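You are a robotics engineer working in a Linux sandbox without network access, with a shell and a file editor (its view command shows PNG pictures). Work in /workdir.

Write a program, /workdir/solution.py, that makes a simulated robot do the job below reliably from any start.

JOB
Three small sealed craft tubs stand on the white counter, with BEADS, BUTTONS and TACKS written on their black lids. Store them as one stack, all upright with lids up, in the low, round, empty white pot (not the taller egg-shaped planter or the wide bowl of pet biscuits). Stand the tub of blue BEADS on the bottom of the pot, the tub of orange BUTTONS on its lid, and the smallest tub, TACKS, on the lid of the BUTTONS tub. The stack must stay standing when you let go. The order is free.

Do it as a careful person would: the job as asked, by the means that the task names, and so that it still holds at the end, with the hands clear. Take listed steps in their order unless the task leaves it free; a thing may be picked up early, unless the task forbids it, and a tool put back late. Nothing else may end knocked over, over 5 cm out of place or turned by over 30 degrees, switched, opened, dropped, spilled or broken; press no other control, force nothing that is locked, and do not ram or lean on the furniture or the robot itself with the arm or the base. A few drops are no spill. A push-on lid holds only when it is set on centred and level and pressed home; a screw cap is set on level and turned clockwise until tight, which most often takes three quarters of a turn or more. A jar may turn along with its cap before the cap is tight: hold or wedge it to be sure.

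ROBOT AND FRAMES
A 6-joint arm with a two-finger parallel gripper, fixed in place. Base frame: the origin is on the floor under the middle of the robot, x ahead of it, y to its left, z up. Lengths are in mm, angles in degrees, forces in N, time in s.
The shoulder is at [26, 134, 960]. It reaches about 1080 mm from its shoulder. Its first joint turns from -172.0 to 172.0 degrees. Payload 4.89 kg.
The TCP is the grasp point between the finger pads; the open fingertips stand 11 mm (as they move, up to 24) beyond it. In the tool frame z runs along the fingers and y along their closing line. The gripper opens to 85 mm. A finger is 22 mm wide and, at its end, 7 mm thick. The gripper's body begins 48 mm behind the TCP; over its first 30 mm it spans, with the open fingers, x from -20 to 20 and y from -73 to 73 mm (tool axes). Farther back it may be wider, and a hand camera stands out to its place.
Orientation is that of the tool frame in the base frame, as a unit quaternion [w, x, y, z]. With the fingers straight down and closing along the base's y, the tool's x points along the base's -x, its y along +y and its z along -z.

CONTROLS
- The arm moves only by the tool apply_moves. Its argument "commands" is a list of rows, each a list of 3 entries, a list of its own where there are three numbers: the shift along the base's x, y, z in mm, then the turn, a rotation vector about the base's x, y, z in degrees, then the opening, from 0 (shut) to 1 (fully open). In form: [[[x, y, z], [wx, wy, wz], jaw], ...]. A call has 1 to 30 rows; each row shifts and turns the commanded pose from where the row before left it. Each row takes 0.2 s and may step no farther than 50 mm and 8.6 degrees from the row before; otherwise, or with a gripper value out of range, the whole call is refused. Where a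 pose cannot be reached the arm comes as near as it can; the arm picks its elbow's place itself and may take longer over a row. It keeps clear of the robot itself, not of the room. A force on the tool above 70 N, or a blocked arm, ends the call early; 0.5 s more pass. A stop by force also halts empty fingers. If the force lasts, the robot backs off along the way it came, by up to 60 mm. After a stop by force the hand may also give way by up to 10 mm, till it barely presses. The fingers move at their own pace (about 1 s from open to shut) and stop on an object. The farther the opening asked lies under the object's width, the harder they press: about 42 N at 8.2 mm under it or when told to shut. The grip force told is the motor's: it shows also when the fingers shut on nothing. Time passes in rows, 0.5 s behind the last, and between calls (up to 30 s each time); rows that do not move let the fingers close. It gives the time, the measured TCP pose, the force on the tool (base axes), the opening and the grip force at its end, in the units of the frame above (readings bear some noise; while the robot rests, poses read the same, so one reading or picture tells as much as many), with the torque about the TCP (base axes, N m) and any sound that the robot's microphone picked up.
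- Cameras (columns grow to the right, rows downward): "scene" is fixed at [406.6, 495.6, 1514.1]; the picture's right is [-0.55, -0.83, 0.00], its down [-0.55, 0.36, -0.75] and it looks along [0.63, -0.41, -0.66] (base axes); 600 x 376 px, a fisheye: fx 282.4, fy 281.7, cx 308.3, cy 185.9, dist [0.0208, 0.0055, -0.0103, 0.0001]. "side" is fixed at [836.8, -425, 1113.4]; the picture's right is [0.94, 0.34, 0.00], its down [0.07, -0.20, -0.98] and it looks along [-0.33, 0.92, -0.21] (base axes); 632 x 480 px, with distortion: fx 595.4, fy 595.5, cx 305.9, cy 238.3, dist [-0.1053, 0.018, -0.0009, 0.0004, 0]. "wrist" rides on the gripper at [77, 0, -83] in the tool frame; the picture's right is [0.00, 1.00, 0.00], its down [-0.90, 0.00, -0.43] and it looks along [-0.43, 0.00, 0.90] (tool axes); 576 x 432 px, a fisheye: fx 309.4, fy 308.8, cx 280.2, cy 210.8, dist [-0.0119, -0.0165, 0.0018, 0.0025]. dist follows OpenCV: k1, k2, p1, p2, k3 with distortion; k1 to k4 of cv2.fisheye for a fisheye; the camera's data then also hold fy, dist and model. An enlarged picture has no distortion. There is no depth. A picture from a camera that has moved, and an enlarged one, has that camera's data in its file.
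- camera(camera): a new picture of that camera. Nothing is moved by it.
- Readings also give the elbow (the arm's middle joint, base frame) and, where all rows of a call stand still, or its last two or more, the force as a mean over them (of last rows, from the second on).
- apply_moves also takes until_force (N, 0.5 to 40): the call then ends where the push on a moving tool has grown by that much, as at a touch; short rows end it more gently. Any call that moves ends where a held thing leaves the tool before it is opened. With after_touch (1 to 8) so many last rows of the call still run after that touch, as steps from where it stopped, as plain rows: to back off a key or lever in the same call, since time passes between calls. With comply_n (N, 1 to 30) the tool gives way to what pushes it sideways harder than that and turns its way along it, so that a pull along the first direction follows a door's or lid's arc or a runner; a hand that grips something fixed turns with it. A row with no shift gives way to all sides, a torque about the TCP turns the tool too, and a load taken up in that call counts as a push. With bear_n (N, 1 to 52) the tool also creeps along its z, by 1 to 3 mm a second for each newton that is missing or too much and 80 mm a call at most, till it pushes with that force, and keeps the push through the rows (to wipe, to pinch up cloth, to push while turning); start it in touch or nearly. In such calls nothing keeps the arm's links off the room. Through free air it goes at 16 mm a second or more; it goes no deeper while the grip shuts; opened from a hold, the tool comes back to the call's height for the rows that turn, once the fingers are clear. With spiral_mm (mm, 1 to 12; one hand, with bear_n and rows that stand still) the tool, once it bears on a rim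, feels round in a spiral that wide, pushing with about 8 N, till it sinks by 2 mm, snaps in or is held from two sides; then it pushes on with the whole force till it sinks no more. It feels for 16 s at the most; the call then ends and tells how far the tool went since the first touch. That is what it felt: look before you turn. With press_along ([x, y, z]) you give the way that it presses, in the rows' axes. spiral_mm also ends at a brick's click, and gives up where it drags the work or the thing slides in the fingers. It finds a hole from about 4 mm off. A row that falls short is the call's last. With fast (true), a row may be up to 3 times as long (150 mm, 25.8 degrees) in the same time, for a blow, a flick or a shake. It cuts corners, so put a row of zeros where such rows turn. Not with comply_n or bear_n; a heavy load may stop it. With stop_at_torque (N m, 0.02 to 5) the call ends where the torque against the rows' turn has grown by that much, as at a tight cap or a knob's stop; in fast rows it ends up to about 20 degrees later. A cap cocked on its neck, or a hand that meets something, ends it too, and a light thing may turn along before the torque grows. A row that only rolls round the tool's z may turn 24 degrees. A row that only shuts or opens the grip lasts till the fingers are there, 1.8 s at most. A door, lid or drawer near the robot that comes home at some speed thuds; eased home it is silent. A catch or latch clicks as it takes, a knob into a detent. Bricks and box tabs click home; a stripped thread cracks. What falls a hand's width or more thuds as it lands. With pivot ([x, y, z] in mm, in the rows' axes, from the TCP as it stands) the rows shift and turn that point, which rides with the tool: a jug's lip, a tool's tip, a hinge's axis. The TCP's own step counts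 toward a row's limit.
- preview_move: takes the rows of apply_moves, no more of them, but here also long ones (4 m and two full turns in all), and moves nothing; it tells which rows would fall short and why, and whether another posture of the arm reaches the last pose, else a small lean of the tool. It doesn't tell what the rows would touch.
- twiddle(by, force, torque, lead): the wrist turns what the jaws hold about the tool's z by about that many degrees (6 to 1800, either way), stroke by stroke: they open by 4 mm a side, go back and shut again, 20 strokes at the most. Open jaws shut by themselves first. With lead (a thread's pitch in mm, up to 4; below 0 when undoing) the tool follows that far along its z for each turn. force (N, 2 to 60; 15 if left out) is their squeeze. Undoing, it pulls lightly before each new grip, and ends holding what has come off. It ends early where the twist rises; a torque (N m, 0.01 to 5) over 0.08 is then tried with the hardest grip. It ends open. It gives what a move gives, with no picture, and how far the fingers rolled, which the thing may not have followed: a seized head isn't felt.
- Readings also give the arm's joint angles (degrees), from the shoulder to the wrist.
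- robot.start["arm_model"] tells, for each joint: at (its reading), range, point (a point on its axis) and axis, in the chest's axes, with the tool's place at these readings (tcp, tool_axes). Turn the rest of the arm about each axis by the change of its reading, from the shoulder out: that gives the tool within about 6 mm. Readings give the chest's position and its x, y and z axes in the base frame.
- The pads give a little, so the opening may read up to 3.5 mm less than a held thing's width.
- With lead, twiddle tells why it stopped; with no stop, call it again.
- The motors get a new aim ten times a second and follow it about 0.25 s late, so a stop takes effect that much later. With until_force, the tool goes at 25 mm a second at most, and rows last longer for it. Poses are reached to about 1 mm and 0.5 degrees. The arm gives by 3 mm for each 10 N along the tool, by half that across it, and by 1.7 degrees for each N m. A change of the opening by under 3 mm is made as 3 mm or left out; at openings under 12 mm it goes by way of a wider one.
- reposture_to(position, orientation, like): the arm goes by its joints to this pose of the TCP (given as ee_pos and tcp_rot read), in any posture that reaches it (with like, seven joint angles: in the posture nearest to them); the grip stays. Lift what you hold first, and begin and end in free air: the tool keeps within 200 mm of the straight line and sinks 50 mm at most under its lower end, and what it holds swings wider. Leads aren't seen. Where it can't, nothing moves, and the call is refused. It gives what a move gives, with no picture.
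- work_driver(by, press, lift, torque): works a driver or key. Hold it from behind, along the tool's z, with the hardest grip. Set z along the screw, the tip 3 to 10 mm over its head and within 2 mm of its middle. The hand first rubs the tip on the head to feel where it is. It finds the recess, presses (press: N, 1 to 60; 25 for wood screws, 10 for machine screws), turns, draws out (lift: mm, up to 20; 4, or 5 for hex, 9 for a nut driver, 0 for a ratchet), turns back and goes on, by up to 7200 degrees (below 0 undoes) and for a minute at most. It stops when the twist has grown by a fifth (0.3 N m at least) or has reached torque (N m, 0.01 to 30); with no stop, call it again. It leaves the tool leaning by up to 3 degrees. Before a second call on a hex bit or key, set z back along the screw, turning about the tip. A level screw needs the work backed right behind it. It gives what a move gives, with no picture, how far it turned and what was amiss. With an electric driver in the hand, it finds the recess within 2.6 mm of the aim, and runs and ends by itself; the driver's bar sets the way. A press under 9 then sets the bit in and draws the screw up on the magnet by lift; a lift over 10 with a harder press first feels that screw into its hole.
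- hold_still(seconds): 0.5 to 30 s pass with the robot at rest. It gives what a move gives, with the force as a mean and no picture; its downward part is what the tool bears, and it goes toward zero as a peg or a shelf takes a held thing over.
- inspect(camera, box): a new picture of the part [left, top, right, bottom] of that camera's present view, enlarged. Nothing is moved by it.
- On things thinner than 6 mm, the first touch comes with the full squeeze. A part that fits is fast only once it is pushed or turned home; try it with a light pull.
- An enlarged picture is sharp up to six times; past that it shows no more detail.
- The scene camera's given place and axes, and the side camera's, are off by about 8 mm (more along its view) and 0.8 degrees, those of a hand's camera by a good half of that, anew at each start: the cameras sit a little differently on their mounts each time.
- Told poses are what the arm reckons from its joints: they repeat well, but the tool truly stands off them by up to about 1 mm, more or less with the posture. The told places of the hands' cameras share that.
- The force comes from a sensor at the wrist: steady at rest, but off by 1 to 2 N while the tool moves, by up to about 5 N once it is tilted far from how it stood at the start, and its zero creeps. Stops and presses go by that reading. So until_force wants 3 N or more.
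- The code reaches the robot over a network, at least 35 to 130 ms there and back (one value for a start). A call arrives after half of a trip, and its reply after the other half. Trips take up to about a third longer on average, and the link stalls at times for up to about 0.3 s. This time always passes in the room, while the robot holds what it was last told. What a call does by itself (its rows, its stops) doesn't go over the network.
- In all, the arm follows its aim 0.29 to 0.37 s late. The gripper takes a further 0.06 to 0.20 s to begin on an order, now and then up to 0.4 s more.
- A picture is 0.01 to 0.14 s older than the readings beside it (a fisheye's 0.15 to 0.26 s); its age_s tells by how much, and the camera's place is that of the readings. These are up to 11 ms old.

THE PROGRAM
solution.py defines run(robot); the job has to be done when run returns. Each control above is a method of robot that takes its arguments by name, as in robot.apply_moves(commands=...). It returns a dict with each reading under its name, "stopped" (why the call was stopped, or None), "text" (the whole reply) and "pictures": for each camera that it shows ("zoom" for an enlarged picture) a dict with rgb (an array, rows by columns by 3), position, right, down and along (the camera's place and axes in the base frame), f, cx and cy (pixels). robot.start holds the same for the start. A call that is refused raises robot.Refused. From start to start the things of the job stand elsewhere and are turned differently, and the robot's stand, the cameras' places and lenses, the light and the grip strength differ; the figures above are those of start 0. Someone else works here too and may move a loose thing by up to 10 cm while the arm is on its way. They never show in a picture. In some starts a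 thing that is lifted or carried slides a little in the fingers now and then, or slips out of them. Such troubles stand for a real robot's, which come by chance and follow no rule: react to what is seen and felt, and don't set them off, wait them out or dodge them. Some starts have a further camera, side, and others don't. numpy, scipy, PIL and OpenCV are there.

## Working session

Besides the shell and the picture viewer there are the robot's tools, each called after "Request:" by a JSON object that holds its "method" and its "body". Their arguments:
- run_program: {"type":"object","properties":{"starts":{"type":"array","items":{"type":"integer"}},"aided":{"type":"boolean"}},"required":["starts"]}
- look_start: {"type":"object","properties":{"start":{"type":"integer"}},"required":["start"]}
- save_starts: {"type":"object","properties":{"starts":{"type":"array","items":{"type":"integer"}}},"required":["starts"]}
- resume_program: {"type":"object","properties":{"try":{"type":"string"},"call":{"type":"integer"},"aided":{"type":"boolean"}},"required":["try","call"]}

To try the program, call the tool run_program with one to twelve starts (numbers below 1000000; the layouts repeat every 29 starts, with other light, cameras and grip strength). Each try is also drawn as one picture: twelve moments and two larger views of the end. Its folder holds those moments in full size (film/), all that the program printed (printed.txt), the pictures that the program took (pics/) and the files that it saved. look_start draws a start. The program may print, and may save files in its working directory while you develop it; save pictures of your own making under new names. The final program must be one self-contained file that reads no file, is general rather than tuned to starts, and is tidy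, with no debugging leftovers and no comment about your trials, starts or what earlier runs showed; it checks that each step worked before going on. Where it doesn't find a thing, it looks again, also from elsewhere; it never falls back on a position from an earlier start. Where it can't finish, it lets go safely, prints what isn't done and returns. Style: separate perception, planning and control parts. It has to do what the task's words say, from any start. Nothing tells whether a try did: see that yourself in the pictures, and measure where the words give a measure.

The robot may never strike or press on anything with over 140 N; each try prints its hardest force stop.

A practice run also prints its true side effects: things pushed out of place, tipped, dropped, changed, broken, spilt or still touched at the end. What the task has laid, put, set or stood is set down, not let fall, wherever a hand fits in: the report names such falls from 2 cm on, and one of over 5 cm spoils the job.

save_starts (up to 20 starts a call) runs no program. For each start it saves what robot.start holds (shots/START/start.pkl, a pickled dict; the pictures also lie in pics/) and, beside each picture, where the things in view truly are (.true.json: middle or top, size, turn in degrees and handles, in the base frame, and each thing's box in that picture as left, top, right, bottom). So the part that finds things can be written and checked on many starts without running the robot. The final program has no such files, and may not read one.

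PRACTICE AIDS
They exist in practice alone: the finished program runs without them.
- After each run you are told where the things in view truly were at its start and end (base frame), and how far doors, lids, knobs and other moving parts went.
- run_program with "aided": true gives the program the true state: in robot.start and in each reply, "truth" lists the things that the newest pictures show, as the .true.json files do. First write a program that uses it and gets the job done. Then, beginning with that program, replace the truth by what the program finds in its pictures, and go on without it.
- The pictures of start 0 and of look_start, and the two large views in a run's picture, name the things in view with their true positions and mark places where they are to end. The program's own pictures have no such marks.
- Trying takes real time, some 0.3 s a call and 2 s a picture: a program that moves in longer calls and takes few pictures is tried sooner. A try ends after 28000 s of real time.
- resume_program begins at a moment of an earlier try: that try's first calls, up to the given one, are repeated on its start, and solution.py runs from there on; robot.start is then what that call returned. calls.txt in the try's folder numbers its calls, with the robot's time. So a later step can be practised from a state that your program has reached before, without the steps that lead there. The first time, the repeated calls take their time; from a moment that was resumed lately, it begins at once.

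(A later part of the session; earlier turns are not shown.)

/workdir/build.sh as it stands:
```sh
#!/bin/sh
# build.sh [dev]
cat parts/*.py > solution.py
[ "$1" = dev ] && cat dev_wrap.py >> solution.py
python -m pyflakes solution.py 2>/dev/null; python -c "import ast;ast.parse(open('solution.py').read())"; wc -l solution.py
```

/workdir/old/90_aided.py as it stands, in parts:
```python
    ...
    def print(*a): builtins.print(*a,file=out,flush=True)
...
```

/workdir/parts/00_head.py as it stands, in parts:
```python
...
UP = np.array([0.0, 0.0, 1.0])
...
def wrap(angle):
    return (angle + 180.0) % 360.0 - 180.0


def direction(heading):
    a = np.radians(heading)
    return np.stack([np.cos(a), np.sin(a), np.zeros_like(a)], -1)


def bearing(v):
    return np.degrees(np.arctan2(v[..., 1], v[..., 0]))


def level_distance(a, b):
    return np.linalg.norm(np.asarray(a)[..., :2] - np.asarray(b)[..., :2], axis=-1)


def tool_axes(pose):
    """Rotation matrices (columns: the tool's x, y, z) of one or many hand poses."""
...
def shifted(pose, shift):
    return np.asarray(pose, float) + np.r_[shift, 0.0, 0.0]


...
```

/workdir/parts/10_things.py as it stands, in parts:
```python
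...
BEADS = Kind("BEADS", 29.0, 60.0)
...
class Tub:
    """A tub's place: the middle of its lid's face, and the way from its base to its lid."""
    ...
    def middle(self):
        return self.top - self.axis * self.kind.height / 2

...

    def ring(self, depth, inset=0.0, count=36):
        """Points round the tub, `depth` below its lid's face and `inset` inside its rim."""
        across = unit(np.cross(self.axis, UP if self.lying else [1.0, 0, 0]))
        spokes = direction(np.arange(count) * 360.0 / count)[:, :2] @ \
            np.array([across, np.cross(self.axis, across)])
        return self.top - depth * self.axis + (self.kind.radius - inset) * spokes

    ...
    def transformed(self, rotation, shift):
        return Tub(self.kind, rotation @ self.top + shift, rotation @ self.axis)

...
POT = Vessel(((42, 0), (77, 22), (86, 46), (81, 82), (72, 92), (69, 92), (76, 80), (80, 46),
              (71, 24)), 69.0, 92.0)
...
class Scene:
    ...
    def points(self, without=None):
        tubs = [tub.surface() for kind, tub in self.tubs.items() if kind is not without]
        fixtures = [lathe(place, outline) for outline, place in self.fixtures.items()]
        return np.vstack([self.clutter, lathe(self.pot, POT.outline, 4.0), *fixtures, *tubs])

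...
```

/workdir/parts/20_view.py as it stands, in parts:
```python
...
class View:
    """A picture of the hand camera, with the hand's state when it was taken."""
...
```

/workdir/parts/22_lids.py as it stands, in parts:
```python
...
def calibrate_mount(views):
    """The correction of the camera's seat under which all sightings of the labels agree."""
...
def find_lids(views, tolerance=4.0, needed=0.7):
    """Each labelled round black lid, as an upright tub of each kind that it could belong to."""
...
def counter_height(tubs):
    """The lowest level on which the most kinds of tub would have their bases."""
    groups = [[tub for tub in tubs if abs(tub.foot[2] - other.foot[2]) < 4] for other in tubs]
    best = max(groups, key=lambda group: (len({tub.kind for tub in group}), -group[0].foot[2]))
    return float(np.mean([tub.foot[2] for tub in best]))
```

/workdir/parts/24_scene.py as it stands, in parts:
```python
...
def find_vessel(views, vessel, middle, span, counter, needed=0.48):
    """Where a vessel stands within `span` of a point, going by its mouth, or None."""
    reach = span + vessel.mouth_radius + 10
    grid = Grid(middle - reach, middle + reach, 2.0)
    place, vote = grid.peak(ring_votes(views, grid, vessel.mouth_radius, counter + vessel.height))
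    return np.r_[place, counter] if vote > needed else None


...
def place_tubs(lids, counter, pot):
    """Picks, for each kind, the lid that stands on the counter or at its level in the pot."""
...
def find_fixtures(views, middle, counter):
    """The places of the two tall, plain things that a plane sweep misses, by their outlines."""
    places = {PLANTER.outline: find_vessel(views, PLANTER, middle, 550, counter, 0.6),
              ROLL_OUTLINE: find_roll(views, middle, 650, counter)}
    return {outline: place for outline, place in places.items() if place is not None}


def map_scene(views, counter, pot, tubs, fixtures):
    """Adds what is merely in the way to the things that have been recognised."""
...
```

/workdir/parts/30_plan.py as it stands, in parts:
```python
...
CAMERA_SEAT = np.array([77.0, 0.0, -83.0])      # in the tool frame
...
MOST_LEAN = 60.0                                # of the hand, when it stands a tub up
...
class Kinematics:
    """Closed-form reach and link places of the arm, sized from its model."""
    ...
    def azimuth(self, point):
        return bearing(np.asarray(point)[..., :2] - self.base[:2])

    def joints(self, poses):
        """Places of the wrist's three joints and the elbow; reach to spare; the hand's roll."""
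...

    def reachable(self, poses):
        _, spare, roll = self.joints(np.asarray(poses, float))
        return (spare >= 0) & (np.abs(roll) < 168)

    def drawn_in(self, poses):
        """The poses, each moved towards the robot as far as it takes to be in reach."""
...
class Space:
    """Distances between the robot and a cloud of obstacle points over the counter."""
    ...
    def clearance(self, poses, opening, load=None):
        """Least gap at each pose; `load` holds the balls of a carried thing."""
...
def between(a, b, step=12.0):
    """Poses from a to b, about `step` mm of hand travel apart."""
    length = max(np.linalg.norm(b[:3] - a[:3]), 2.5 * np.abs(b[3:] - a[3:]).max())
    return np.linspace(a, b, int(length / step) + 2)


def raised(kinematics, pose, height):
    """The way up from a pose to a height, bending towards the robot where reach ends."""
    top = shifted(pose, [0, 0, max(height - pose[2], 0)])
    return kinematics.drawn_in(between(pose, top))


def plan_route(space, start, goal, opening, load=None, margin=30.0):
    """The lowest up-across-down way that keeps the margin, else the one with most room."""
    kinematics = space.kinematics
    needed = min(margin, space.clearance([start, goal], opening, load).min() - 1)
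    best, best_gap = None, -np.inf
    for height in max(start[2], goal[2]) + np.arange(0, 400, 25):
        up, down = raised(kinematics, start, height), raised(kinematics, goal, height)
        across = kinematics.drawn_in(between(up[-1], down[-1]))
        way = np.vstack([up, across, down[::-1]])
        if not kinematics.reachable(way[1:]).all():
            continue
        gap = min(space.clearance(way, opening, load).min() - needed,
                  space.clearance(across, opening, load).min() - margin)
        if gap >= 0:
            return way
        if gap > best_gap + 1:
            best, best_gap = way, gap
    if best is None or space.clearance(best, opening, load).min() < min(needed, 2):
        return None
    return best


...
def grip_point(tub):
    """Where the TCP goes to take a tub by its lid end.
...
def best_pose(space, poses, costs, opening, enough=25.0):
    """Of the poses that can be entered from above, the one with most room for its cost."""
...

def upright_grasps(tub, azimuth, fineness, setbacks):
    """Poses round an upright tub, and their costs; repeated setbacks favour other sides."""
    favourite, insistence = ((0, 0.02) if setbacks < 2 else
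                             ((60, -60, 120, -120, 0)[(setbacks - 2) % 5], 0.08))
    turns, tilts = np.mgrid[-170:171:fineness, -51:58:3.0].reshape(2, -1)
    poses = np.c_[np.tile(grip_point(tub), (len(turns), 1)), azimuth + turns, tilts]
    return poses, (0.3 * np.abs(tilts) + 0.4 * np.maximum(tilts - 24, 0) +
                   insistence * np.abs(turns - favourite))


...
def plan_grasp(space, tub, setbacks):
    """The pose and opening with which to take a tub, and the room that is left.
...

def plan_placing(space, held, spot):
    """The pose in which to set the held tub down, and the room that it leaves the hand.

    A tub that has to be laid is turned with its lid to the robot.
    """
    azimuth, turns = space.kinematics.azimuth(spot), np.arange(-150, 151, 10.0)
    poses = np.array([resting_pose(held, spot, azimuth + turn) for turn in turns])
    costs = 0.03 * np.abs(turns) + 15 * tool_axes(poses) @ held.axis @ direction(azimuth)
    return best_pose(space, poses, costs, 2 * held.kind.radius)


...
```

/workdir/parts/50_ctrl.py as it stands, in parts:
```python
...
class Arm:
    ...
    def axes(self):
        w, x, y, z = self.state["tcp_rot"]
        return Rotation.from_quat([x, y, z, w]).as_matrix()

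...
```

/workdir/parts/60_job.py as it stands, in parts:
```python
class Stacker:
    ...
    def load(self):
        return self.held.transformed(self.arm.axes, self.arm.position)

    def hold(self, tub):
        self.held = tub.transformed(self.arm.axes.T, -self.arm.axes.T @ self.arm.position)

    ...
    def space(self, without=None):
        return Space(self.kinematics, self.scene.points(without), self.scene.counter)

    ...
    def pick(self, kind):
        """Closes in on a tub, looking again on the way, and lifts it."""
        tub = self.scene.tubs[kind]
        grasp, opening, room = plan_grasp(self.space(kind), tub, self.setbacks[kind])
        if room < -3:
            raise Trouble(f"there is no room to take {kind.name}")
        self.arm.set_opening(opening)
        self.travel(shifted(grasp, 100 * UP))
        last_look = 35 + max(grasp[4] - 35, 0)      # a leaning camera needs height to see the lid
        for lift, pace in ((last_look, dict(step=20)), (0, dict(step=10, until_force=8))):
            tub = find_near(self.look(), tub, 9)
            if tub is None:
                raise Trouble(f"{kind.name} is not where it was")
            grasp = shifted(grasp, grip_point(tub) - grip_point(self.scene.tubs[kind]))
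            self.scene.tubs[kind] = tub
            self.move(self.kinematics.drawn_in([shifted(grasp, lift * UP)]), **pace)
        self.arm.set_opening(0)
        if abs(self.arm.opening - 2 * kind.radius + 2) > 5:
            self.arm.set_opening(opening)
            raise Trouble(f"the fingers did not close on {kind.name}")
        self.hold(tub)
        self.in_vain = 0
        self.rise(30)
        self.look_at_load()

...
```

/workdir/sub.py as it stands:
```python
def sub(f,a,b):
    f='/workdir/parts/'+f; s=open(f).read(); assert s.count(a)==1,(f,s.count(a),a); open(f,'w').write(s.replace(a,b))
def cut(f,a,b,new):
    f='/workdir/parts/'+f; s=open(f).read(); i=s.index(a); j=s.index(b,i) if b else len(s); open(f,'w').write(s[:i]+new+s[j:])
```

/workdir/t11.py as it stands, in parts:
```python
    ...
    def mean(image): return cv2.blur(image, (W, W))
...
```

```bash
cd /workdir && cat runs/016_start101/pics/005_wrist.json; echo; ls runs/016_start101/pics | grep wrist.png | head -24 | tr '\n' ' '; head -30 runs/018_start101/detail.txt
```

```text
000_wrist.png 004_wrist.png 008_wrist.png 011_wrist.png 015_wrist.png 018_wrist.png 022_wrist.png 025_wrist.png 029_wrist.png 032_wrist.png 036_wrist.png 039_wrist.png 043_wrist.png 053_wrist.png 056_wrist.png 060_wrist.png 063_wrist.png 067_wrist.png 070_wrist.png 074_wrist.png 081_wrist.png 084_wrist.png 092_wrist.png 095_wrist.png    0.0 survey ()
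  17.2    find_lids -> (BEA[729.3 227.5 822.8], BUT[729.3 227.5 822.8], BEA[902.4 502.7 835.8], BUT[902.4 502.7 835.8])
  44.2    calibrate_mount -> [ 1.  -1.6  1.9  0.  -0.2 -0.1]
  44.2    find_lids -> (BEA[729.  227.  820.2], BUT[729.  227.  820.2], BEA[904.4 503.5 831.3], BUT[904.4 503.5 831.3], TAC[956.6 409.9 811. ])
  44.2    counter_height -> 770.84
  44.2    find_vessel -> [549.1 434.2 770.8]
  44.2    place_tubs -> (BUT[729.  227.  820.2], BEA[904.4 503.5 831.3], TAC[956.6 409.9 811. ])
  44.2    find_vessel -> [725.4 511.5 770.8]
  44.2    find_roll -> [1124.2  261.3  770.8]
  44.2 store (BEADS)
  44.2 pick (BEADS)
  44.2    plan_grasp -> ([904.4 503.5 834.3  30.8  18. ], 78.00, 16.78)
  59.2  look12 [897.6 498.2 934.8  30.8  18. ] w 78.4 F [-0.3, -0.2, 1.0] bea[906. 504. 800.] but[730. 226. 795.] tac[957. 410. 790.]
  59.2    find_near -> BEA[905.9 504.7 829.3]
  62.1  look13 [906.2 505.4 867.7  30.8  18. ] w 78.4 F [-0.2, 0.1, 0.6] bea[865. 548. 800.] but[730. 226. 795.] tac[957. 410. 790.]
  62.1    find_near -> None
  62.1 !! pick Trouble('BEADS is not where it was') [906.2 505.4 867.7  30.8  18. ] 78.4
  62.1 !! store Trouble('BEADS is not where it was') [906.2 505.4 867.7  30.8  18. ] 78.4
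  62.1 survey ()
  93.5    find_lids -> (BEA[863.9 547.7 830.5], BUT[863.9 547.7 830.5], BEA[729.  227.  819.7], BUT[729.  227.  819.7], TAC[956.5 410.  810.8])
  93.5    find_vessel -> [549.5 434.2 770.8]
  93.5    place_tubs -> (BEA[863.9 547.7 830.5], BUT[729.  227.  819.7], TAC[956.5 410.  810.8])
  93.5    find_vessel -> [725.4 511.3 770.8]
  93.5    find_roll -> [1123.2  261.7  770.8]
  93.5 store (BEADS)
  93.5 pick (BEADS)
  93.5    plan_grasp -> ([ 863.9  547.7  833.5 -125.7  -15. ], 78.00, 12.39)
 111.4  look21 [ 852.7  539.1  934.  -126.   -15. ] w 78.4 F [-0.5, -0.3, 0.6] bea[865. 548. 800.] but[730. 226. 795.] tac[957. 410. 790.]
 111.4    find_near -> BEA[864.6 548.5 829.8]
 114.3  look22 [ 861.6  546.   868.1 -125.5  -14.9] w 78.4 F [-0.5, -0.2, 0.7] bea[865. 548. 800.] but[730. 226. 795.] tac[957. 410. 790.]cat: runs/016_start101/pics/005_wrist.json: No such file or directory
```

```bash
cd /workdir && cat runs/016_start101/pics/004_wrist.json; echo; cat runs/016_start101/pics/000_wrist.json | head -50
```

```text
{"position": [468.7, 344.9, 1274.4], "right": [-0.6396, 0.7686, -0.001], "down": [0.6564, 0.5468, 0.5197], "along": [0.4, 0.3318, -0.8543], "f": 309.4, "cx": 280.2, "cy": 210.8, "fy": 308.8, "dist": [-0.0119, -0.0165, 0.0018, 0.0025], "model": "fisheye", "age_s": 0.238}
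{"position": [408.9, 302.8, 1172.6], "right": [0.0026, 1.0, -0.0], "down": [0.902, -0.0023, 0.4317], "along": [0.4317, -0.0012, -0.902], "f": 309.4, "cx": 280.2, "cy": 210.8, "fy": 308.8, "dist": [-0.0119, -0.0165, 0.0018, 0.0025], "model": "fisheye", "age_s": 0.224}
```

```bash
cd /workdir && cat > t27.py <<'E'
from t_lab import *
import json
def pic_views(d,mount=np.zeros(6),opening=85.):
    out=[]
    for f in sorted(glob.glob(d+'/pics/*_wrist.png')):
        p=json.load(open(f[:-3]+'json')); p['rgb']=cv2.imread(f)[:,:,::-1]
        C=np.array([p['right'],p['down'],p['along']]).T
        a=np.radians(25.58); Ct=np.array([[0,1,0],[-np.cos(a),0,-np.sin(a)],[-np.sin(a),0,np.cos(a)]]).T
        R=C@Ct.T; v=View(p,np.array(p['position'])-R@CAMERA_SEAT,R,opening,mount); v.name=f.split('/')[-1][:3]; out.append(v)
    return out
def pose_of(v,K):
    az=K.azimuth(v.tcp); h=az+wrap(bearing(v.tool[:,1])-90-az)
    return np.r_[v.tcp,h,np.degrees(np.arctan2(v.tool[:,2]@direction(h),-v.tool[2,2]))]
if __name__=='__main__':
    K=Kinematics(pickle.load(open('shots/14/start.pkl','rb')))
    V=pic_views('runs/016_start101')[1:13]; calibrate_mount(V); lids=find_lids(V); c=counter_height(lids)
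    f=np.mean([t.top for t in lids],0); pot=find_vessel(V,POT,f,550,c); tubs=place_tubs(lids,c,pot)
    S=map_scene(V,c,pot,tubs,find_fixtures(V,f,c)); sp=Space(K,S.points(BEADS),c)
    g,o,room=plan_grasp(sp,tubs[BEADS],0); print(g,o,room,K.base); start=pose_of(V[-1],K); print(start,K.joints(start)[1:],K.joints(g)[1:])
    goal=K.drawn_in(shifted(g,100*UP)); print(goal, sp.clearance([start,goal],o))
    w=plan_route(sp,start,goal,o); print(None if w is None else sp.clearance(w,o).min())
    for height in max(start[2], goal[2]) + np.arange(0, 400, 25):
        up, down = raised(K, start, height), raised(K, goal, height)
        across = K.drawn_in(between(up[-1], down[-1])); way = np.vstack([up, across, down[::-1]])
        j=K.joints(way); print(height,j[1].min().round(1),np.abs(j[2]).max().round(1),sp.clearance(way,o).min().round(1))
E
python t27.py
```

```text
[904.7 503.3 834.  190.8 -18. ] 78.0 27.147248366872198 [ 59.9  -0.1 960. ]
[ 628.2  456.4 1198.7  -66.6   21.8] (np.float64(14.305843899436127), np.float64(103.45633844203675)) (np.float64(2.421621252088812), np.float64(-167.48393232361627))
[893.4 496.6 934.  190.8 -18. ] [60. 60.]
None
1198.6541981963499 0.0 168.5 60.0
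1223.6541981963499 0.0 168.6 60.0
1248.6541981963499 0.0 168.8 60.0
1273.6541981963499 0.0 169.0 60.0
1298.6541981963499 0.0 169.3 60.0
1323.6541981963499 0.0 169.5 60.0
1348.6541981963499 0.0 169.9 60.0
1373.6541981963499 0.0 170.2 60.0
1398.6541981963499 0.0 170.7 60.0
1423.6541981963499 0.0 171.2 60.0
1448.6541981963499 -0.1 171.9 60.0
1473.6541981963499 -0.9 172.8 60.0
1498.6541981963499 -2.8 174.1 60.0
1523.6541981963499 -6.4 176.0 60.0
1548.6541981963499 -19.0 179.6 60.0
1573.6541981963499 -59.7 179.5 60.0
```

```bash
cd /workdir && python - <<'E'
import pickle
st=pickle.load(open('shots/14/start.pkl','rb'))
print(st['arm_model']['range'],st['arm_model']['at'],st['joint angles'])
E
grep -h plan_grasp runs/01[3-5]*/detail.txt | sort | uniq | head -60
```

```text
[[-170.0, 170.0], [-95.0, 112.0], [0.0, 0.0], [2.0, 164.0], [-66.0, 273.0], [-170.0, 170.0], [-175.0, 175.0]] [-21.88, 7.51, 0.0, 96.49, 103.98, 89.99, -21.89] [-21.9, 7.5, 0.0, 96.5, 104.0, 90.0, -21.9]
  43.9    plan_grasp -> ([1030.1   83.1  803.2  -35.1   39. ], 66.00, 13.49)
  45.2    plan_grasp -> ([ 827.3  344.   832.6 -145.9  -39. ], 78.00, 31.91)
  45.2    plan_grasp -> ([729.8 226.5 813.8  18.7   0. ], 78.00, 43.44)
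  45.3    plan_grasp -> ([ 898.1  439.4  802.6 -122.3  -39. ], 66.00, 25.41)
  45.4    plan_grasp -> ([766.9 328.8 832.9  -5.    0. ], 78.00, 27.94)
  45.8    plan_grasp -> ([737.2 358.8 832.4  27.9   0. ], 78.00, 40.55)
  45.9    plan_grasp -> ([943.8 444.8 803.3  26.7  21. ], 66.00, 25.78)
  46.0    plan_grasp -> ([625.9 360.  813.1  32.5   0. ], 78.00, 39.95)
  46.1    plan_grasp -> ([ 845.8  521.3  833.4 -136.4  -39. ], 78.00, 28.70)
  46.2    plan_grasp -> ([985.9 144.2 804.6 -41.1  39. ], 66.00, 11.63)
  46.5    plan_grasp -> ([657.2 255.1 813.4  33.1   0. ], 78.00, 27.46)
  46.6    plan_grasp -> ([947.1 442.5 832.8  16.5  21. ], 78.00, 28.47)
  46.9    plan_grasp -> ([843.8 230.3 833.3  16.4   0. ], 78.00, 35.98)
  47.2    plan_grasp -> ([643.2 257.5 803.1 -26.2 -39. ], 66.00, 19.28)
  47.4    plan_grasp -> ([ 787.9 -133.1  803.3 -170.4  -39. ], 66.00, 29.55)
  51.8    plan_grasp -> ([866.9 318.4 804.2  -8.5  39. ], 66.00, 29.94)
  99.1    plan_grasp -> ([655.2 395.3 833.1 103.6   0. ], 78.00, 29.02)
 111.9    plan_grasp -> ([882.2 257.7 832.6  17.4   0. ], 78.00, 37.13)
 112.2    plan_grasp -> ([905.1 503.8 833.5  40.8  18. ], 78.00, 33.60)
 112.8    plan_grasp -> ([ 894.1  296.8  832.9 -150.4  -39. ], 78.00, 31.67)
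 115.1    plan_grasp -> ([800.3 502.5 833.2  34.2   0. ], 78.00, 28.48)
 115.4    plan_grasp -> ([708.8 425.6 832.2  73.3   3. ], 78.00, 17.40)
 117.0    plan_grasp -> ([983.8 501.8 832.   28.5  39. ], 78.00, 24.17)
 117.1    plan_grasp -> ([732.8 447.7 832.4   3.6  -3. ], 78.00, 25.67)
 117.4    plan_grasp -> ([809.4 387.3 831.9   7.3  -3. ], 78.00, 24.95)
 117.8    plan_grasp -> ([843.5 228.6 831.6  16.3   0. ], 78.00, 38.52)
 118.9    plan_grasp -> ([970.2 123.6 831.4   7.7   3. ], 78.00, 30.02)
 123.4    plan_grasp -> ([859.  416.3 832.3  17.5   0. ], 78.00, 29.96)
 129.6    plan_grasp -> ([927.5 366.9 832.6  22.9   9. ], 78.00, 44.28)
 131.7    plan_grasp -> ([ 813.7 -294.7  830.7    3.6  -15. ], 68.00, 8.44)
 134.4    plan_grasp -> ([857.7 424.3 831.7  28.    0. ], 78.00, 43.87)
 135.7    plan_grasp -> ([752.6 421.7 832.   -8.7  -9. ], 78.00, 19.95)
 156.5    plan_grasp -> ([693.2 220.2 813.5  69.2   0. ], 78.00, 24.86)
 162.0    plan_grasp -> ([828.9 339.8 832.2  23.8   0. ], 78.00, 50.10)
 166.4    plan_grasp -> ([867.4 376.1 832.5  25.    0. ], 78.00, 49.14)
 169.7    plan_grasp -> ([ 626.3  326.   799.  -106.3  -45. ], 78.00, 41.01)
 170.2    plan_grasp -> ([857.9 319.4 832.8  21.8   0. ], 78.00, 49.74)
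 171.3    plan_grasp -> ([787.9 364.8 812.7  76.6   0. ], 78.00, 32.99)
 171.8    plan_grasp -> ([676.7 214.4 813.6  19.2   0. ], 78.00, 60.00)
 171.9    plan_grasp -> ([685.  284.1 812.4  24.4   0. ], 78.00, 60.00)
 173.3    plan_grasp -> ([876.8 257.5 832.   17.5   0. ], 78.00, 36.63)
 175.1    plan_grasp -> ([642.4 289.6 799.6 -92.7  42. ], 78.00, 28.93)
 183.9    plan_grasp -> ([800.3 222.7 813.1  26.7   0. ], 78.00, 27.53)
 185.2    plan_grasp -> ([955.3  78.4 832.2   5.    0. ], 78.00, 14.44)
 188.2    plan_grasp -> ([703.3 308.5 812.9  25.6   0. ], 78.00, 56.70)
 188.7    plan_grasp -> ([846.  326.9 831.7  22.6   0. ], 78.00, 44.49)
 189.2    plan_grasp -> ([591.5 235.3 813.   23.9   0. ], 78.00, 25.98)
 201.9    plan_grasp -> ([ 808.8 -283.7  831.7  -90.8   24. ], 78.00, 20.82)
 202.3    plan_grasp -> ([877.9 405.9 803.5  26.4   0. ], 66.00, 38.83)
 207.1    plan_grasp -> ([697.8 218.9 800.1   6.8  39. ], 68.00, 5.00)
 213.7    plan_grasp -> ([686.1 361.6 813.1 110.    6. ], 78.00, 14.61)
 214.0    plan_grasp -> ([906.  447.8 799.8  86.9  45. ], 66.00, 33.08)
 215.4    plan_grasp -> ([640.  334.1 813.3  29.9   0. ], 78.00, 60.00)
 215.9    plan_grasp -> ([992.3 105.2 803.8   6.4   6. ], 66.00, 43.14)
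 217.6    plan_grasp -> ([830.3 459.3 803.6  20.8   0. ], 66.00, 26.66)
 221.5    plan_grasp -> ([724.2 189.8 813.5 -14.1   0. ], 78.00, 28.44)
 221.7    plan_grasp -> ([668.1 292.2 813.9  25.6   0. ], 78.00, 47.14)
 229.4    plan_grasp -> ([788.4 366.9 813.   56.7   3. ], 78.00, 16.21)
 230.2    plan_grasp -> ([913.1 224.4 804.2  14.7   0. ], 66.00, 47.67)
 232.2    plan_grasp -> ([829.5 298.  803.9  21.2   0. ], 66.00, 37.05)
```

```bash
cd /workdir && python - <<'E'
from sub import *
sub('30_plan.py','''    def reachable(self, poses):
        _, spare, roll = self.joints(np.asarray(poses, float))
        return (spare >= 0) & (np.abs(roll) < 168)
''','''    def reachable(self, poses, most_roll=168.0):
        _, spare, roll = self.joints(np.asarray(poses, float))
        return (spare >= 0) & (np.abs(roll) < most_roll)
''')
sub('30_plan.py','if not kinematics.reachable(way[1:]).all():','if not kinematics.reachable(way[1:], most_roll=173.0).all():')
sub('10_things.py','''    def ring(self, depth''','''    def width(self, line):
        """How wide it is for fingers that close along a line."""
        return self.kind.height if abs(self.axis @ line) > 0.7 else 2 * self.kind.radius

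    def ring(self, depth''')
cut('30_plan.py','def upright_grasps','def plan_placing','''def upright_grasps(tub, azimuth, setbacks, fineness, short=0.0):
    """Poses round an upright tub, and their costs; repeated setbacks favour other sides.

    A leaning hand may stop `short` of the middle, to take the tub nearer its fingertips.
    """
    favourite, insistence = ((0, 0.02) if setbacks < 2 else
                             ((60, -60, 120, -120, 0)[(setbacks - 2) % 5], 0.08))
    turns, tilts = np.mgrid[-170:171:fineness, -51:58:3.0].reshape(2, -1)
    poses = np.c_[np.tile(grip_point(tub), (len(turns), 1)), azimuth + turns, tilts]
    poses[:, :2] -= short * tool_axes(poses)[:, :2, 2]
    return poses, (0.3 * np.abs(tilts) + 0.4 * np.maximum(tilts - 24, 0) +
                   insistence * np.abs(turns - favourite))


def poses_on_line(point, heading, azimuth):
    """Poses at a point that face either way along a heading, at all tilts."""
    turns, tilts = np.mgrid[0:181:180, -48:58:3.0].reshape(2, -1)
    return np.c_[np.tile(point, (len(turns), 1)), azimuth + wrap(heading + turns - azimuth), tilts]


def crosswise_grasps(tub, azimuth):
    """Poses across a lying tub, and their costs.

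    A slant from the lid's side lets the hand stand it up; any other only lays it better.
    """
    poses = poses_on_line(grip_point(tub), bearing(tub.axis), azimuth)
    leans = np.degrees(np.arccos(-tool_axes(poses)[..., 2] @ tub.axis))
    costs = np.where(leans < MOST_LEAN, 0.3 * np.abs(leans - 45), 20 + 0.2 * np.abs(poses[:, 4]))
    clear_cut = np.abs(leans - MOST_LEAN) > 7
    return poses[clear_cut], (costs - 0.02 * poses[:, 4])[clear_cut]


def endwise_grasps(tub, azimuth):
    """Poses that take a lying tub by its lid and base, to lay it better, and their costs."""
    point = np.r_[tub.middle[:2], grip_point(tub)[2]]
    poses = poses_on_line(point, bearing(tub.axis) + 90, azimuth)
    return poses, 0.2 * np.abs(poses[:, 4]) - 0.02 * poses[:, 4]


def plan_grasp(space, tub, setbacks):
    """The pose and opening with which to take a tub, and the room that is left.

    Where room or reach is short it tries a narrower hand, and then a less usual hold.
    """
    azimuth, plans = space.kinematics.azimuth(tub.top), []
    if tub.lying:
        options = [crosswise_grasps(tub, azimuth)] * 2 + [endwise_grasps(tub, azimuth)]
    else:
        options = [upright_grasps(tub, azimuth, setbacks, *finer)
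                   for finer in ((10.0,), (5.0,), (5.0, 18.0))]
    for (poses, costs), play, enough, needed in zip(options, (20, 10, 10), (25, 15, 15), (10, 5, 5)):
        opening = tub.width(tool_axes(poses[0])[:, 1]) + play
        pose, room = best_pose(space, poses, costs, opening, enough)
        plans.append((pose, opening, room))
        if room > needed:
            break
    return max(plans, key=lambda plan: plan[2])


def resting_pose(held, spot, heading):
    """The pose that stands the held tub on a spot, or lays it there if the hold is not for that."""
    endwise = abs(held.axis[1]) > 0.7
    tilt = 0.0 if endwise else np.degrees(np.arctan2(-held.axis[0], -held.axis[2]))
    pose = np.r_[spot, heading, tilt - 90 * np.sign(tilt) * (abs(tilt) > MOST_LEAN)]
    return shifted(pose, -held.transformed(tool_axes(pose), 0).foot)


''')
sub('30_plan.py','return best_pose(space, poses, costs, 2 * held.kind.radius)','return best_pose(space, poses, costs, held.width([0, 1, 0]))')
sub('60_job.py','if abs(self.arm.opening - 2 * kind.radius + 2) > 5:','if abs(self.arm.opening - tub.width(self.arm.axes[:, 1]) + 2) > 5:')
E
./build.sh dev; cat > t28.py <<'E'
from t27 import *
K=Kinematics(pickle.load(open('shots/21/start.pkl','rb'))); print(K.base)
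V=pic_views('runs/016_start108')[1:13]; calibrate_mount(V); lids=find_lids(V); c=counter_height(lids)
f=np.mean([t.top for t in lids],0); pot=find_vessel(V,POT,f,550,c); tubs=place_tubs(lids,c,pot)
S=map_scene(V,c,pot,tubs,find_fixtures(V,f,c)); sp=Space(K,S.points(BEADS),c)
for m in ([939,307],[926,400],[960,450],[980,400],[1000,480],[900,550],[830,450]):
    row=[]
    for a in range(0,360,30):
        ax=direction(a); t=Tub(BEADS,np.r_[m,c+28]+30*ax,ax); g,o,room=plan_grasp(sp,t,0)
        row.append('   --    ' if g is None else f"{'E' if abs(tool_axes(g)[:,1]@ax)>.7 else 'c'}{g[4]:3.0f}/{room:3.0f} ")
    print(m,int(level_distance(m,K.base)),' '.join(row))
E
python t28.py
```

```text
1437 solution.py
[ 59.9  -0.1 959.9]
[939, 307] 931 c  9/ 11  c  9/ 24  c 15/ 15  c 15/ 11  c 15/  8  c 45/ 20  c 45/ 30  c-39/ 14  c 45/ 26  c-42/ 23  c 24/ 12  c 12/ 13 
[926, 400] 954 c 15/ 14  c 48/ -4  E 18/ 30  c 27/  8  E  9/ 13  c 12/ 47  c 45/ 46  c 45/ 30  c 45/ 10  E 12/ 32  E  9/ 13  c 21/ 23 
[960, 450] 1006 c 51/  2  c 30/ 16  c 36/ 23  E 27/  7  E 24/  0  E 27/ 22  c 42/ 12  c 45/  2  c 21/  8  E 27/  7  E 24/  0  E 27/ 22 
[980, 400] 1003 c 33/ 11  c 30/ 15  c 36/ 12  E 24/  2  E 24/ 14  c 39/ 13  c 45/  6  c 45/ 14  c 45/ 12  E 24/  2  E 24/ 14  E 27/ 14 
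[1000, 480] 1055    --        --        --        --     E 42/ 27     --     c 42/  0  c 39/ 14  c 42/ 16     --     E 42/ 27     --    
[900, 550] 1004 E 48/ 41  c 30/ 12  c 33/ 45  E-27/  6  E 24/ 22  E 27/ 38  c-21/ 17  c 42/  5  c 45/ 31  c 45/ 38  E 24/ 22  E 27/ 38 
[830, 450] 891 c  0/ 37  c  0/ 34  c  0/ 15  c 27/ 25  c  0/ 27  c  6/ 29  c  0/ 25  c -9/ 13  c 45/ 32  c 45/ 32  c 45/ 41  c  0/ 26 
```

Request:
{"method": "resume_program", "body": {"try": "016_start108", "call": 56, "aided": true}}

```text
start 108: the program ran to its end; ended at 1036 s after 594 calls; force stops 0; side effects: none; picture: runs/019_start108/film.png
truly, at the start (base frame, mm): bead pot middle [926.0, 367.0, 800.0], turned 102.0 degrees; glazed pot top [512.0, 470.0, 775.0], turned -45.0 degrees; button pot middle [799.0, 222.0, 795.0], turned -26.0 degrees; tack pot middle [985.0, 144.0, 790.0], turned 6.0 degrees; key fob middle [757.0, 156.0, 776.0], turned -65.0 degrees; bag of glass beads middle [884.0, 85.0, 820.0], turned -25.0 degrees
truly, at the end (base frame, mm): bead pot middle [513.0, 469.0, 805.0], turned 10.0 degrees; button pot middle [513.0, 467.0, 860.0], turned 10.0 degrees; tack pot middle [512.0, 467.0, 905.0], turned 17.0 degrees; glazed pot middle [512.0, 470.0, 816.0], turned -45.0 degrees; round planter middle [689.0, 548.0, 845.0], turned -45.0 degrees; pet biscuit middle [372.0, 661.0, 780.0], turned -45.0 degrees; speckled bowl middle [346.0, 686.0, 809.0], turned -45.0 degrees; pet biscuit middle [321.0, 661.0, 780.0], turned -135.0 degrees; pet biscuit middle [346.0, 686.0, 780.0], turned -45.0 degrees; pet biscuit middle [372.0, 711.0, 780.0], turned 45.0 degrees; cookie middle [582.0, 805.0, 839.0], turned -45.0 degrees;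 cookie middle [642.0, 795.0, 839.0], turned 55.0 degrees; cookie box lid middle [646.0, 823.0, 877.0], turned to -0.0 degrees (shut 0.0, open 110.0); pet biscuit middle [321.0, 711.0, 780.0], turned 135.0 degrees; cookie middle [702.0, 786.0, 839.0], turned 155.0 degrees
truly, parts that move: cookie box lid turns from 0 (shut) to 110 (open) degrees: -0 at the start, -0 to -0 on the way, -0 at the end; litter bin lid turns from 0 (shut) to 80 (open) degrees: -0 at the start, -0 to -0 on the way, -0 at the end
Trying again: the hand met something (stopped in row 6: the force on the tool changed by as much as was asked; the commanded pose now lies on the row's line, as far along as the tool got).
Trying again: the hand met something (stopped in row 6: the force on the tool changed by as much as was asked; the commanded pose now lies on the row's line, as far along as the tool got).
Trying again: the hand met something (stopped in row 6: the force on the tool changed by as much as was asked; the commanded pose now lies on the row's line, as far along as the tool got).
Trying again: the hand met something (stopped in row 6: the force on the tool changed by as much as was asked; the commanded pose now lies on the row's line, as far along as the tool got).
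Trying again: the hand met something (stopped in row 5: the force on the tool changed by as much as was asked; the commanded pose now lies on the row's line, as far along as the tool got).
Trying again: the hand met something (stopped in row 6: the force on the tool changed by as much as was asked; the commanded pose now lies on the row's line, as far along as the tool got).
Trying again: the hand met something (stopped in row 5: the force on the tool changed by as much as was asked; the commanded pose now lies on the row's line, as far along as the tool got).
Trying again: BEADS slipped out of the fingers.
Trying again: BEADS slipped out of the fingers.
Trying again: BEADS slipped out of the fingers.
Trying again: BUTTONS slipped out of the fingers.
Trying again: BUTTONS slipped out of the fingers.
Trying again: BUTTONS slipped out of the fingers.
Trying again: BUTTONS slipped out of the fingers.
Trying again: BUTTONS slipped out of the fingers.
Trying again: TACKS slipped out of the fingers.
BEADS, BUTTONS and TACKS stand as one stack in the pot.
```

```bash
cd /workdir && grep -v "find_vessel\|find_roll\|place_tubs\|find_lids\|!! store\|store (" runs/019_start108/detail.txt | cut -c1-220 | sed 's/the hand met something.*got))/MET/' | head -150
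```

```text
  86.0 survey ()
 132.9    calibrate_mount -> [ 4.1 -4.5 10.6 -0.1 -0.   0.3]
 132.9    counter_height -> 769.71
 132.9    find_lying -> BEA[952.4 281.  796.5]ax[0.4, -0.92, 0.0]
 132.9 pick (BEADS)
 132.9    plan_grasp -> ([940.4 308.5 799.5  23.7   6. ], 70.00, 36.96)
 155.5  look12 [938.3 305.9 899.6  23.6   6.1] w 70.5 F [0.0, 0.8, 0.8] bea[939. 307. 798.]t90 but[799. 222. 795.] tac[985. 144. 790.]
 155.5    find_near -> BEA[951.2 281.4 798.3]ax[0.4, -0.92, 0.0]
 158.6  look13 [938.3 309.8 836.5  23.6   5.9] w 70.5 F [0.0, 0.7, 0.5] bea[939. 307. 798.]t90 but[799. 222. 795.] tac[985. 144. 790.]
 158.6    find_near -> BEA[952.  281.5 796.7]ax[0.4, -0.92, 0.0]
 166.9  look14 [940.9 308.8 830.2  23.6   6.2] w 59.9 F [-0.1, 0.8, 0.8] bea[941. 309. 798.]t90 but[799. 222. 795.] tac[985. 144. 790.]
 166.9    fit_held -> None
 166.9 park ()
 166.9    plan_placing -> ([913.5 304.7 800.5 -60.3   0. ], 33.38)
 166.9    plan_parking -> [913.3 305.6 769.7]
 166.9    plan_placing -> ([913.5 304.7 800.5 -60.3   0. ], 33.38)
 172.4  look15 [913.4 304.7 869.7 -60.    0.1] w 59.9 F [-0.1, 0.5, -0.7] bea[912. 308. 831.]t90 but[799. 222. 795.] tac[985. 144. 790.]
 172.4    fit_held -> None
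 176.2 !! park Trouble("the hand met something (stopped in row 6: the force on the tool changed by as much as was asked; the commanded pose now lies on the row's line, as far along as the tool got)") [912.9 304.7 836.8 -
 176.2 park ()
 176.2    plan_placing -> ([913.5 304.7 800.5 -60.3   0. ], 33.38)
 176.2    plan_parking -> [913.3 305.6 769.7]
 176.2    plan_placing -> ([913.5 304.7 800.5 -60.3   0. ], 33.38)
 179.0  look16 [913.3 305.  870.5 -60.5  -0.1] w 59.9 F [-0.1, 0.0, -1.2] bea[912. 308. 832.]t90 but[799. 222. 795.] tac[985. 144. 790.]
 179.0    fit_held -> None
 182.8 !! park Trouble("the hand met something (stopped in row 6: the force on the tool changed by as much as was asked; the commanded pose now lies on the row's line, as far along as the tool got)") [913.  305.1 836.8 -
 182.8 park ()
 182.8    plan_placing -> ([913.5 304.7 800.5 -60.3   0. ], 33.38)
 182.8    plan_parking -> [913.3 305.6 769.7]
 182.8    plan_placing -> ([913.5 304.7 800.5 -60.3   0. ], 33.38)
 185.7  look17 [913.8 304.3 870.4 -60.   -0.2] w 59.9 F [0.1, 0.6, -1.2] bea[912. 307. 832.]t90 but[799. 222. 795.] tac[985. 144. 790.]
 185.7    fit_held -> None
 189.6 !! park Trouble("the hand met something (stopped in row 6: the force on the tool changed by as much as was asked; the commanded pose now lies on the row's line, as far along as the tool got)") [913.7 305.1 836.7 -
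 189.6 park ()
 189.6    plan_placing -> ([913.5 304.7 800.5 -60.3   0. ], 33.38)
 189.6    plan_parking -> [913.3 305.6 769.7]
 189.6    plan_placing -> ([913.5 304.7 800.5 -60.3   0. ], 33.38)
 192.4  look18 [913.5 304.5 870.2 -60.3  -0.2] w 59.9 F [0.2, 0.5, -0.7] bea[912. 307. 832.]t90 but[799. 222. 795.] tac[985. 144. 790.]
 192.4    fit_held -> None
 196.3 !! park Trouble("the hand met something (stopped in row 6: the force on the tool changed by as much as was asked; the commanded pose now lies on the row's line, as far along as the tool got)") [913.3 304.5 836.7 -
 196.3 park ()
 196.3    plan_placing -> ([913.5 304.7 800.5 -60.3   0. ], 33.38)
 196.3    plan_parking -> [913.3 305.6 769.7]
 196.3    plan_placing -> ([913.5 304.7 800.5 -60.3   0. ], 33.38)
 199.1  look19 [914.3 304.7 869.9 -60.3   0.2] w 59.9 F [0.1, 0.5, -0.7] bea[913. 307. 828.]t90 but[799. 222. 795.] tac[985. 144. 790.]
 199.1    fit_held -> None
 202.8 !! park Trouble("the hand met something (stopped in row 5: the force on the tool changed by as much as was asked; the commanded pose now lies on the row's line, as far along as the tool got)") [913.9 304.6 840.2 -
 202.8 park ()
 202.8    plan_placing -> ([913.5 304.7 800.5 -60.3   0. ], 33.38)
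 202.8    plan_parking -> [913.3 305.6 769.7]
 202.8    plan_placing -> ([913.5 304.7 800.5 -60.3   0. ], 33.38)
 205.6  look20 [913.1 304.7 869.9 -60.3  -0.2] w 59.9 F [-0.3, 0.8, -0.9] bea[911. 308. 828.]t90 but[799. 222. 795.] tac[985. 144. 790.]
 205.6    fit_held -> None
 209.4 !! park Trouble("the hand met something (stopped in row 6: the force on the tool changed by as much as was asked; the commanded pose now lies on the row's line, as far along as the tool got)") [913.5 305.1 840.1 -
 209.4 park ()
 209.4    plan_placing -> ([913.5 304.7 800.5 -60.3   0. ], 33.38)
 209.4    plan_parking -> [913.3 305.6 769.7]
 209.4    plan_placing -> ([913.5 304.7 800.5 -60.3   0. ], 33.38)
 212.2  look21 [913.8 304.5 870.4 -60.8   0.3] w 59.9 F [-0.2, 0.7, -0.9] bea[912. 307. 829.]t90 but[799. 222. 795.] tac[985. 144. 790.]
 212.2    fit_held -> None
 215.9 !! park Trouble("the hand met something (stopped in row 5: the force on the tool changed by as much as was asked; the commanded pose now lies on the row's line, as far along as the tool got)") [913.5 304.5 840.1 -
 215.9 park ()
 215.9    plan_placing -> ([913.5 304.7 800.5 -60.3   0. ], 33.38)
 215.9    plan_parking -> [913.3 305.6 769.7]
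 215.9    plan_placing -> ([913.5 304.7 800.5 -60.3   0. ], 33.38)
 219.2 !! park Trouble('BEADS slipped out of the fingers') [913.2 304.5 870.7 -60.3  -0.4] 0.0
 219.2 survey ()
 253.2    find_lying -> BEA[890.1 301.8 797.4]ax[-0.82, -0.58, 0.0]
 253.2 pick (BEADS)
 253.2    plan_grasp -> ([ 896.6  306.4  800.4 -144.9    0. ], 78.00, 49.02)
 278.7  look29 [ 897.   304.8  900.8 -144.7    0.1] w 78.3 F [-0.1, 0.7, 0.6] bea[914. 318. 798.]t90 but[799. 222. 795.] tac[985. 144. 790.] gla[512. 470. 816.]
 278.7    find_near -> BEA[890.5 301.  797.7]ax[-0.82, -0.57, 0.0]
 281.9  look30 [ 896.5  305.8  836.4 -144.7   -0.1] w 78.3 F [0.2, 0.7, 0.5] bea[914. 318. 798.]t90 but[799. 222. 795.] tac[985. 144. 790.] gla[512. 470. 816.]
 281.9    find_near -> BEA[891.3 301.6 798.2]ax[-0.83, -0.55, 0.0]
 290.3  look31 [ 898.4  305.9  830.5 -145.2    0.2] w 57.5 F [0.1, 1.0, -0.6] bea[915. 317. 827.]t90 but[799. 222. 795.] tac[985. 144. 790.]
 290.3    fit_held -> BEA[890.8 301.7 827.3]ax[-0.83, -0.55, 0.0]
 290.3 park ()
 290.3    plan_placing -> ([ 881.   309.   801.  -128.7    0.2], 33.09)
 290.3    plan_parking -> [894.3 325.8 769.7]
 290.3    plan_placing -> ([ 881.   309.   801.  -128.7    0.2], 33.09)
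 294.2 !! park Trouble('BEADS slipped out of the fingers') [ 881.1  308.8  871.2 -128.4    0.2] 0.0
 294.2 survey ()
 328.0 pick (BEADS)
 328.0    plan_grasp -> ([918.5 361.2 833.  172.8  -6. ], 78.00, 24.37)
 342.0  look39 [907.1 356.8 933.1 172.9  -6.3] w 78.0 F [0.2, 0.4, 0.3] bea[918. 360. 800.] but[799. 222. 795.] tac[985. 144. 790.]
 342.0    find_near -> BEA[918.8 360.4 829.5]
 345.1  look40 [918.8 360.  867.4 172.8  -6. ] w 78.0 F [-0.1, 0.7, 0.6] bea[918. 360. 800.] but[799. 222. 795.] tac[985. 144. 790.]
 345.1    find_near -> BEA[918.5 360.  829.3]
 353.4  look41 [918.7 359.7 861.7 172.9  -6.2] w 58.1 F [-0.1, 1.0, -1.0] bea[919. 360. 829.] but[799. 222. 795.] tac[985. 144. 790.]
 353.4    fit_held -> BEA[918.1 359.5 858.3]
 353.4    plan_placing -> ([514.2 470.  838.1  46.   -6.2], 7.96)
 353.4 aim (46.00)
 358.1 !! aim Trouble('BEADS slipped out of the fingers') [757.6 393.6 975.8 126.9  -5.9] 0.0
 358.1 survey ()
 389.8 pick (BEADS)
 389.8    plan_grasp -> ([811.9 433.5 832.6  -0.    0. ], 78.00, 28.51)
 404.1  look49 [812.4 433.6 932.3  -0.1   0.2] w 78.0 F [0.0, 0.7, 0.7] bea[812. 432. 800.] but[799. 222. 795.] tac[985. 144. 790.] gla[512. 470. 816.]
 404.1    find_near -> BEA[812.2 434.5 829.3]
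 407.2  look50 [812.2 434.5 867.9  -0.1   0.2] w 78.0 F [0.5, 0.6, 0.7] bea[812. 432. 800.] but[799. 222. 795.] tac[985. 144. 790.] gla[512. 470. 816.]
 407.2    find_near -> BEA[812.4 434.5 829.6]
 415.6  look51 [811.8 434.  862.4  -0.1  -0.3] w 57.2 F [0.2, 0.4, -1.1] bea[811. 434. 830.] but[799. 222. 795.] tac[985. 144. 790.] gla[512. 470. 816.]
 415.6    fit_held -> BEA[812.2 435.7 858.9]
 415.6    plan_placing -> ([515.3 469.  838.2  46.   -0.3], 7.81)
 415.6 aim (46.02)
 422.1  look52 [514.8 469.7 950.   46.2  -0.5] w 55.9 F [0.4, 0.9, -0.6] bea[514. 469. 917.] but[799. 222. 795.] tac[985. 144. 790.] gla[512. 470. 816.]
 422.1    fit_held -> BEA[514.6 471.1 946. ]
 428.8  look53 [513.6 469.6 852.8  45.7  -0.1] w 55.1 F [0.0, 0.5, -0.3] bea[514. 469. 816.] but[799. 222. 795.] tac[985. 144. 790.] gla[512. 470. 816.]
 428.8    fit_held -> BEA[513.4 471.2 845.2]
 428.8 set_down ([513.4 471.1 774.7])
 434.2  look54 [513.4 469.7 842.2  45.6  -0.5] w 55.1 F [0.0, 0.7, 0.6] bea[513. 469. 805.] but[799. 222. 795.] tac[985. 144. 790.] gla[512. 470. 816.]
 434.2    fit_held -> BEA[513.  471.1 834.9]
 443.9  look55 [513.3 469.6 932.1  45.6  -0.5] w 85.3 F [0.5, 0.5, -0.4] bea[513. 469. 805.] but[799. 222. 795.] tac[985. 144. 790.] gla[512. 470. 816.]
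 443.9    find_near -> BEA[512.7 470.3 835.5]
 443.9 pick (BUTTONS)
 443.9    plan_grasp -> ([799.5 223.9 813.1   6.8   0. ], 78.00, 28.76)
 454.6  look56 [800.  223.9 912.8   7.2  -0.3] w 78.3 F [0.2, 0.7, 0.5] bea[513. 469. 805.] but[799. 222. 795.] tac[985. 144. 790.] gla[512. 470. 816.]
 454.6    find_near -> BUT[799.5 224.2 819.5]
 457.8  look57 [799.8 224.5 848.6   6.7   0.2] w 78.3 F [0.2, 1.0, 0.4] bea[513. 469. 805.] but[799. 222. 795.] tac[985. 144. 790.] gla[512. 470. 816.]
 457.8    find_near -> BUT[799.5 224.6 819.5]
 466.2  look58 [799.3 224.5 843.2   6.7   0.2] w 55.9 F [0.3, 1.0, -1.0] bea[513. 469. 805.] but[799. 224. 824.] tac[985. 144. 790.] gla[512. 470. 816.]
 466.2    fit_held -> BUT[800.5 226.6 848.5]
 466.2    plan_placing -> ([513.1 467.9 880.2  46.1   0.2], 24.61)
 466.2 aim (46.10)
 470.1 !! aim Trouble('BUTTONS slipped out of the fingers') [765.1 254.  956.7  11.6   0.1] 0.0
 470.1 survey ()
 502.9 pick (BUTTONS)
 502.9    plan_grasp -> ([801.7 252.4 813.1  18.8   0. ], 78.00, 44.34)
 519.7  look66 [800.9 252.7 913.3  18.9  -0.1] w 78.0 F [-0.1, 0.6, 0.3] bea[513. 469. 805.] but[801. 251. 795.] tac[985. 144. 790.] gla[512. 470. 816.]
 519.7    find_near -> BUT[801.4 252.7 819.6]
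 522.8  look67 [801.2 253.  848.4  18.9  -0.1] w 78.0 F [0.2, 0.7, 0.3] bea[513. 469. 805.] but[801. 251. 795.] tac[985. 144. 790.] gla[512. 470. 816.]
 522.8    find_near -> BUT[801.9 252.9 819.6]
 531.1  look68 [802.5 253.2 843.9  18.9  -0.1] w 56.7 F [0.0, 0.3, -0.9] bea[513. 469. 805.] but[801. 252. 825.] tac[985. 144. 790.] gla[512. 470. 816.]
 531.1    fit_held -> BUT[801.6 254.4 848.9]
 531.1    plan_placing -> ([515.8 468.9 879.7  46.   -0.2], 25.03)
 531.1 aim (45.96)
 535.6 !! aim Trouble('BUTTONS slipped out of the fingers') [710.9 322.4 956.5  27.5   0.2] 0.0
 535.6 survey ()
 568.6    find_lying -> BUT[794.2 229.6 796.9]ax[0.53, -0.85, 0.0]
 568.6 pick (BUTTONS)
 568.6    plan_grasp -> ([790.  236.4 799.9 -58.3   0. ], 78.00, 13.95)
 591.9  look76 [790.3 235.7 901.  -58.5   0.1] w 78.3 F [-0.4, 0.6, 0.7] bea[513. 469. 805.] but[781. 249. 798.]t90 tac[985. 144. 790.] gla[512. 470. 816.]
 591.9    find_near -> BUT[795.1 229.9 797.8]ax[0.52, -0.85, 0.0]
 595.1  look77 [790.3 236.4 835.3 -58.    0.1] w 78.3 F [-0.5, 1.0, 0.5] bea[513. 469. 805.] but[781. 249. 798.]t90 tac[985. 144. 790.] gla[512. 470. 816.]
 595.1    find_near -> BUT[794.4 230.8 798.5]ax[0.52, -0.85, 0.0]
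 603.6  look78 [790.3 237.3 830.9 -58.6   0.1] w 58.1 F [-0.1, 0.7, -1.1] bea[513. 469. 805.] but[782. 250. 827.]t90 tac[985. 144. 790.] gla[512. 470. 816.]
 603.6    fit_held -> BUT[796.5 230.9 826.7]ax[0.52, -0.85, -0.0]
 603.6 park ()
 603.6    plan_placing -> ([ 782.4  254.6  801.9 -130.1    0.1], 35.87)
 603.6    plan_parking -> [794.4 265.7 769.7]
 603.6    plan_placing -> ([ 782.4  254.6  801.9 -130.1    0.1], 35.87)
```

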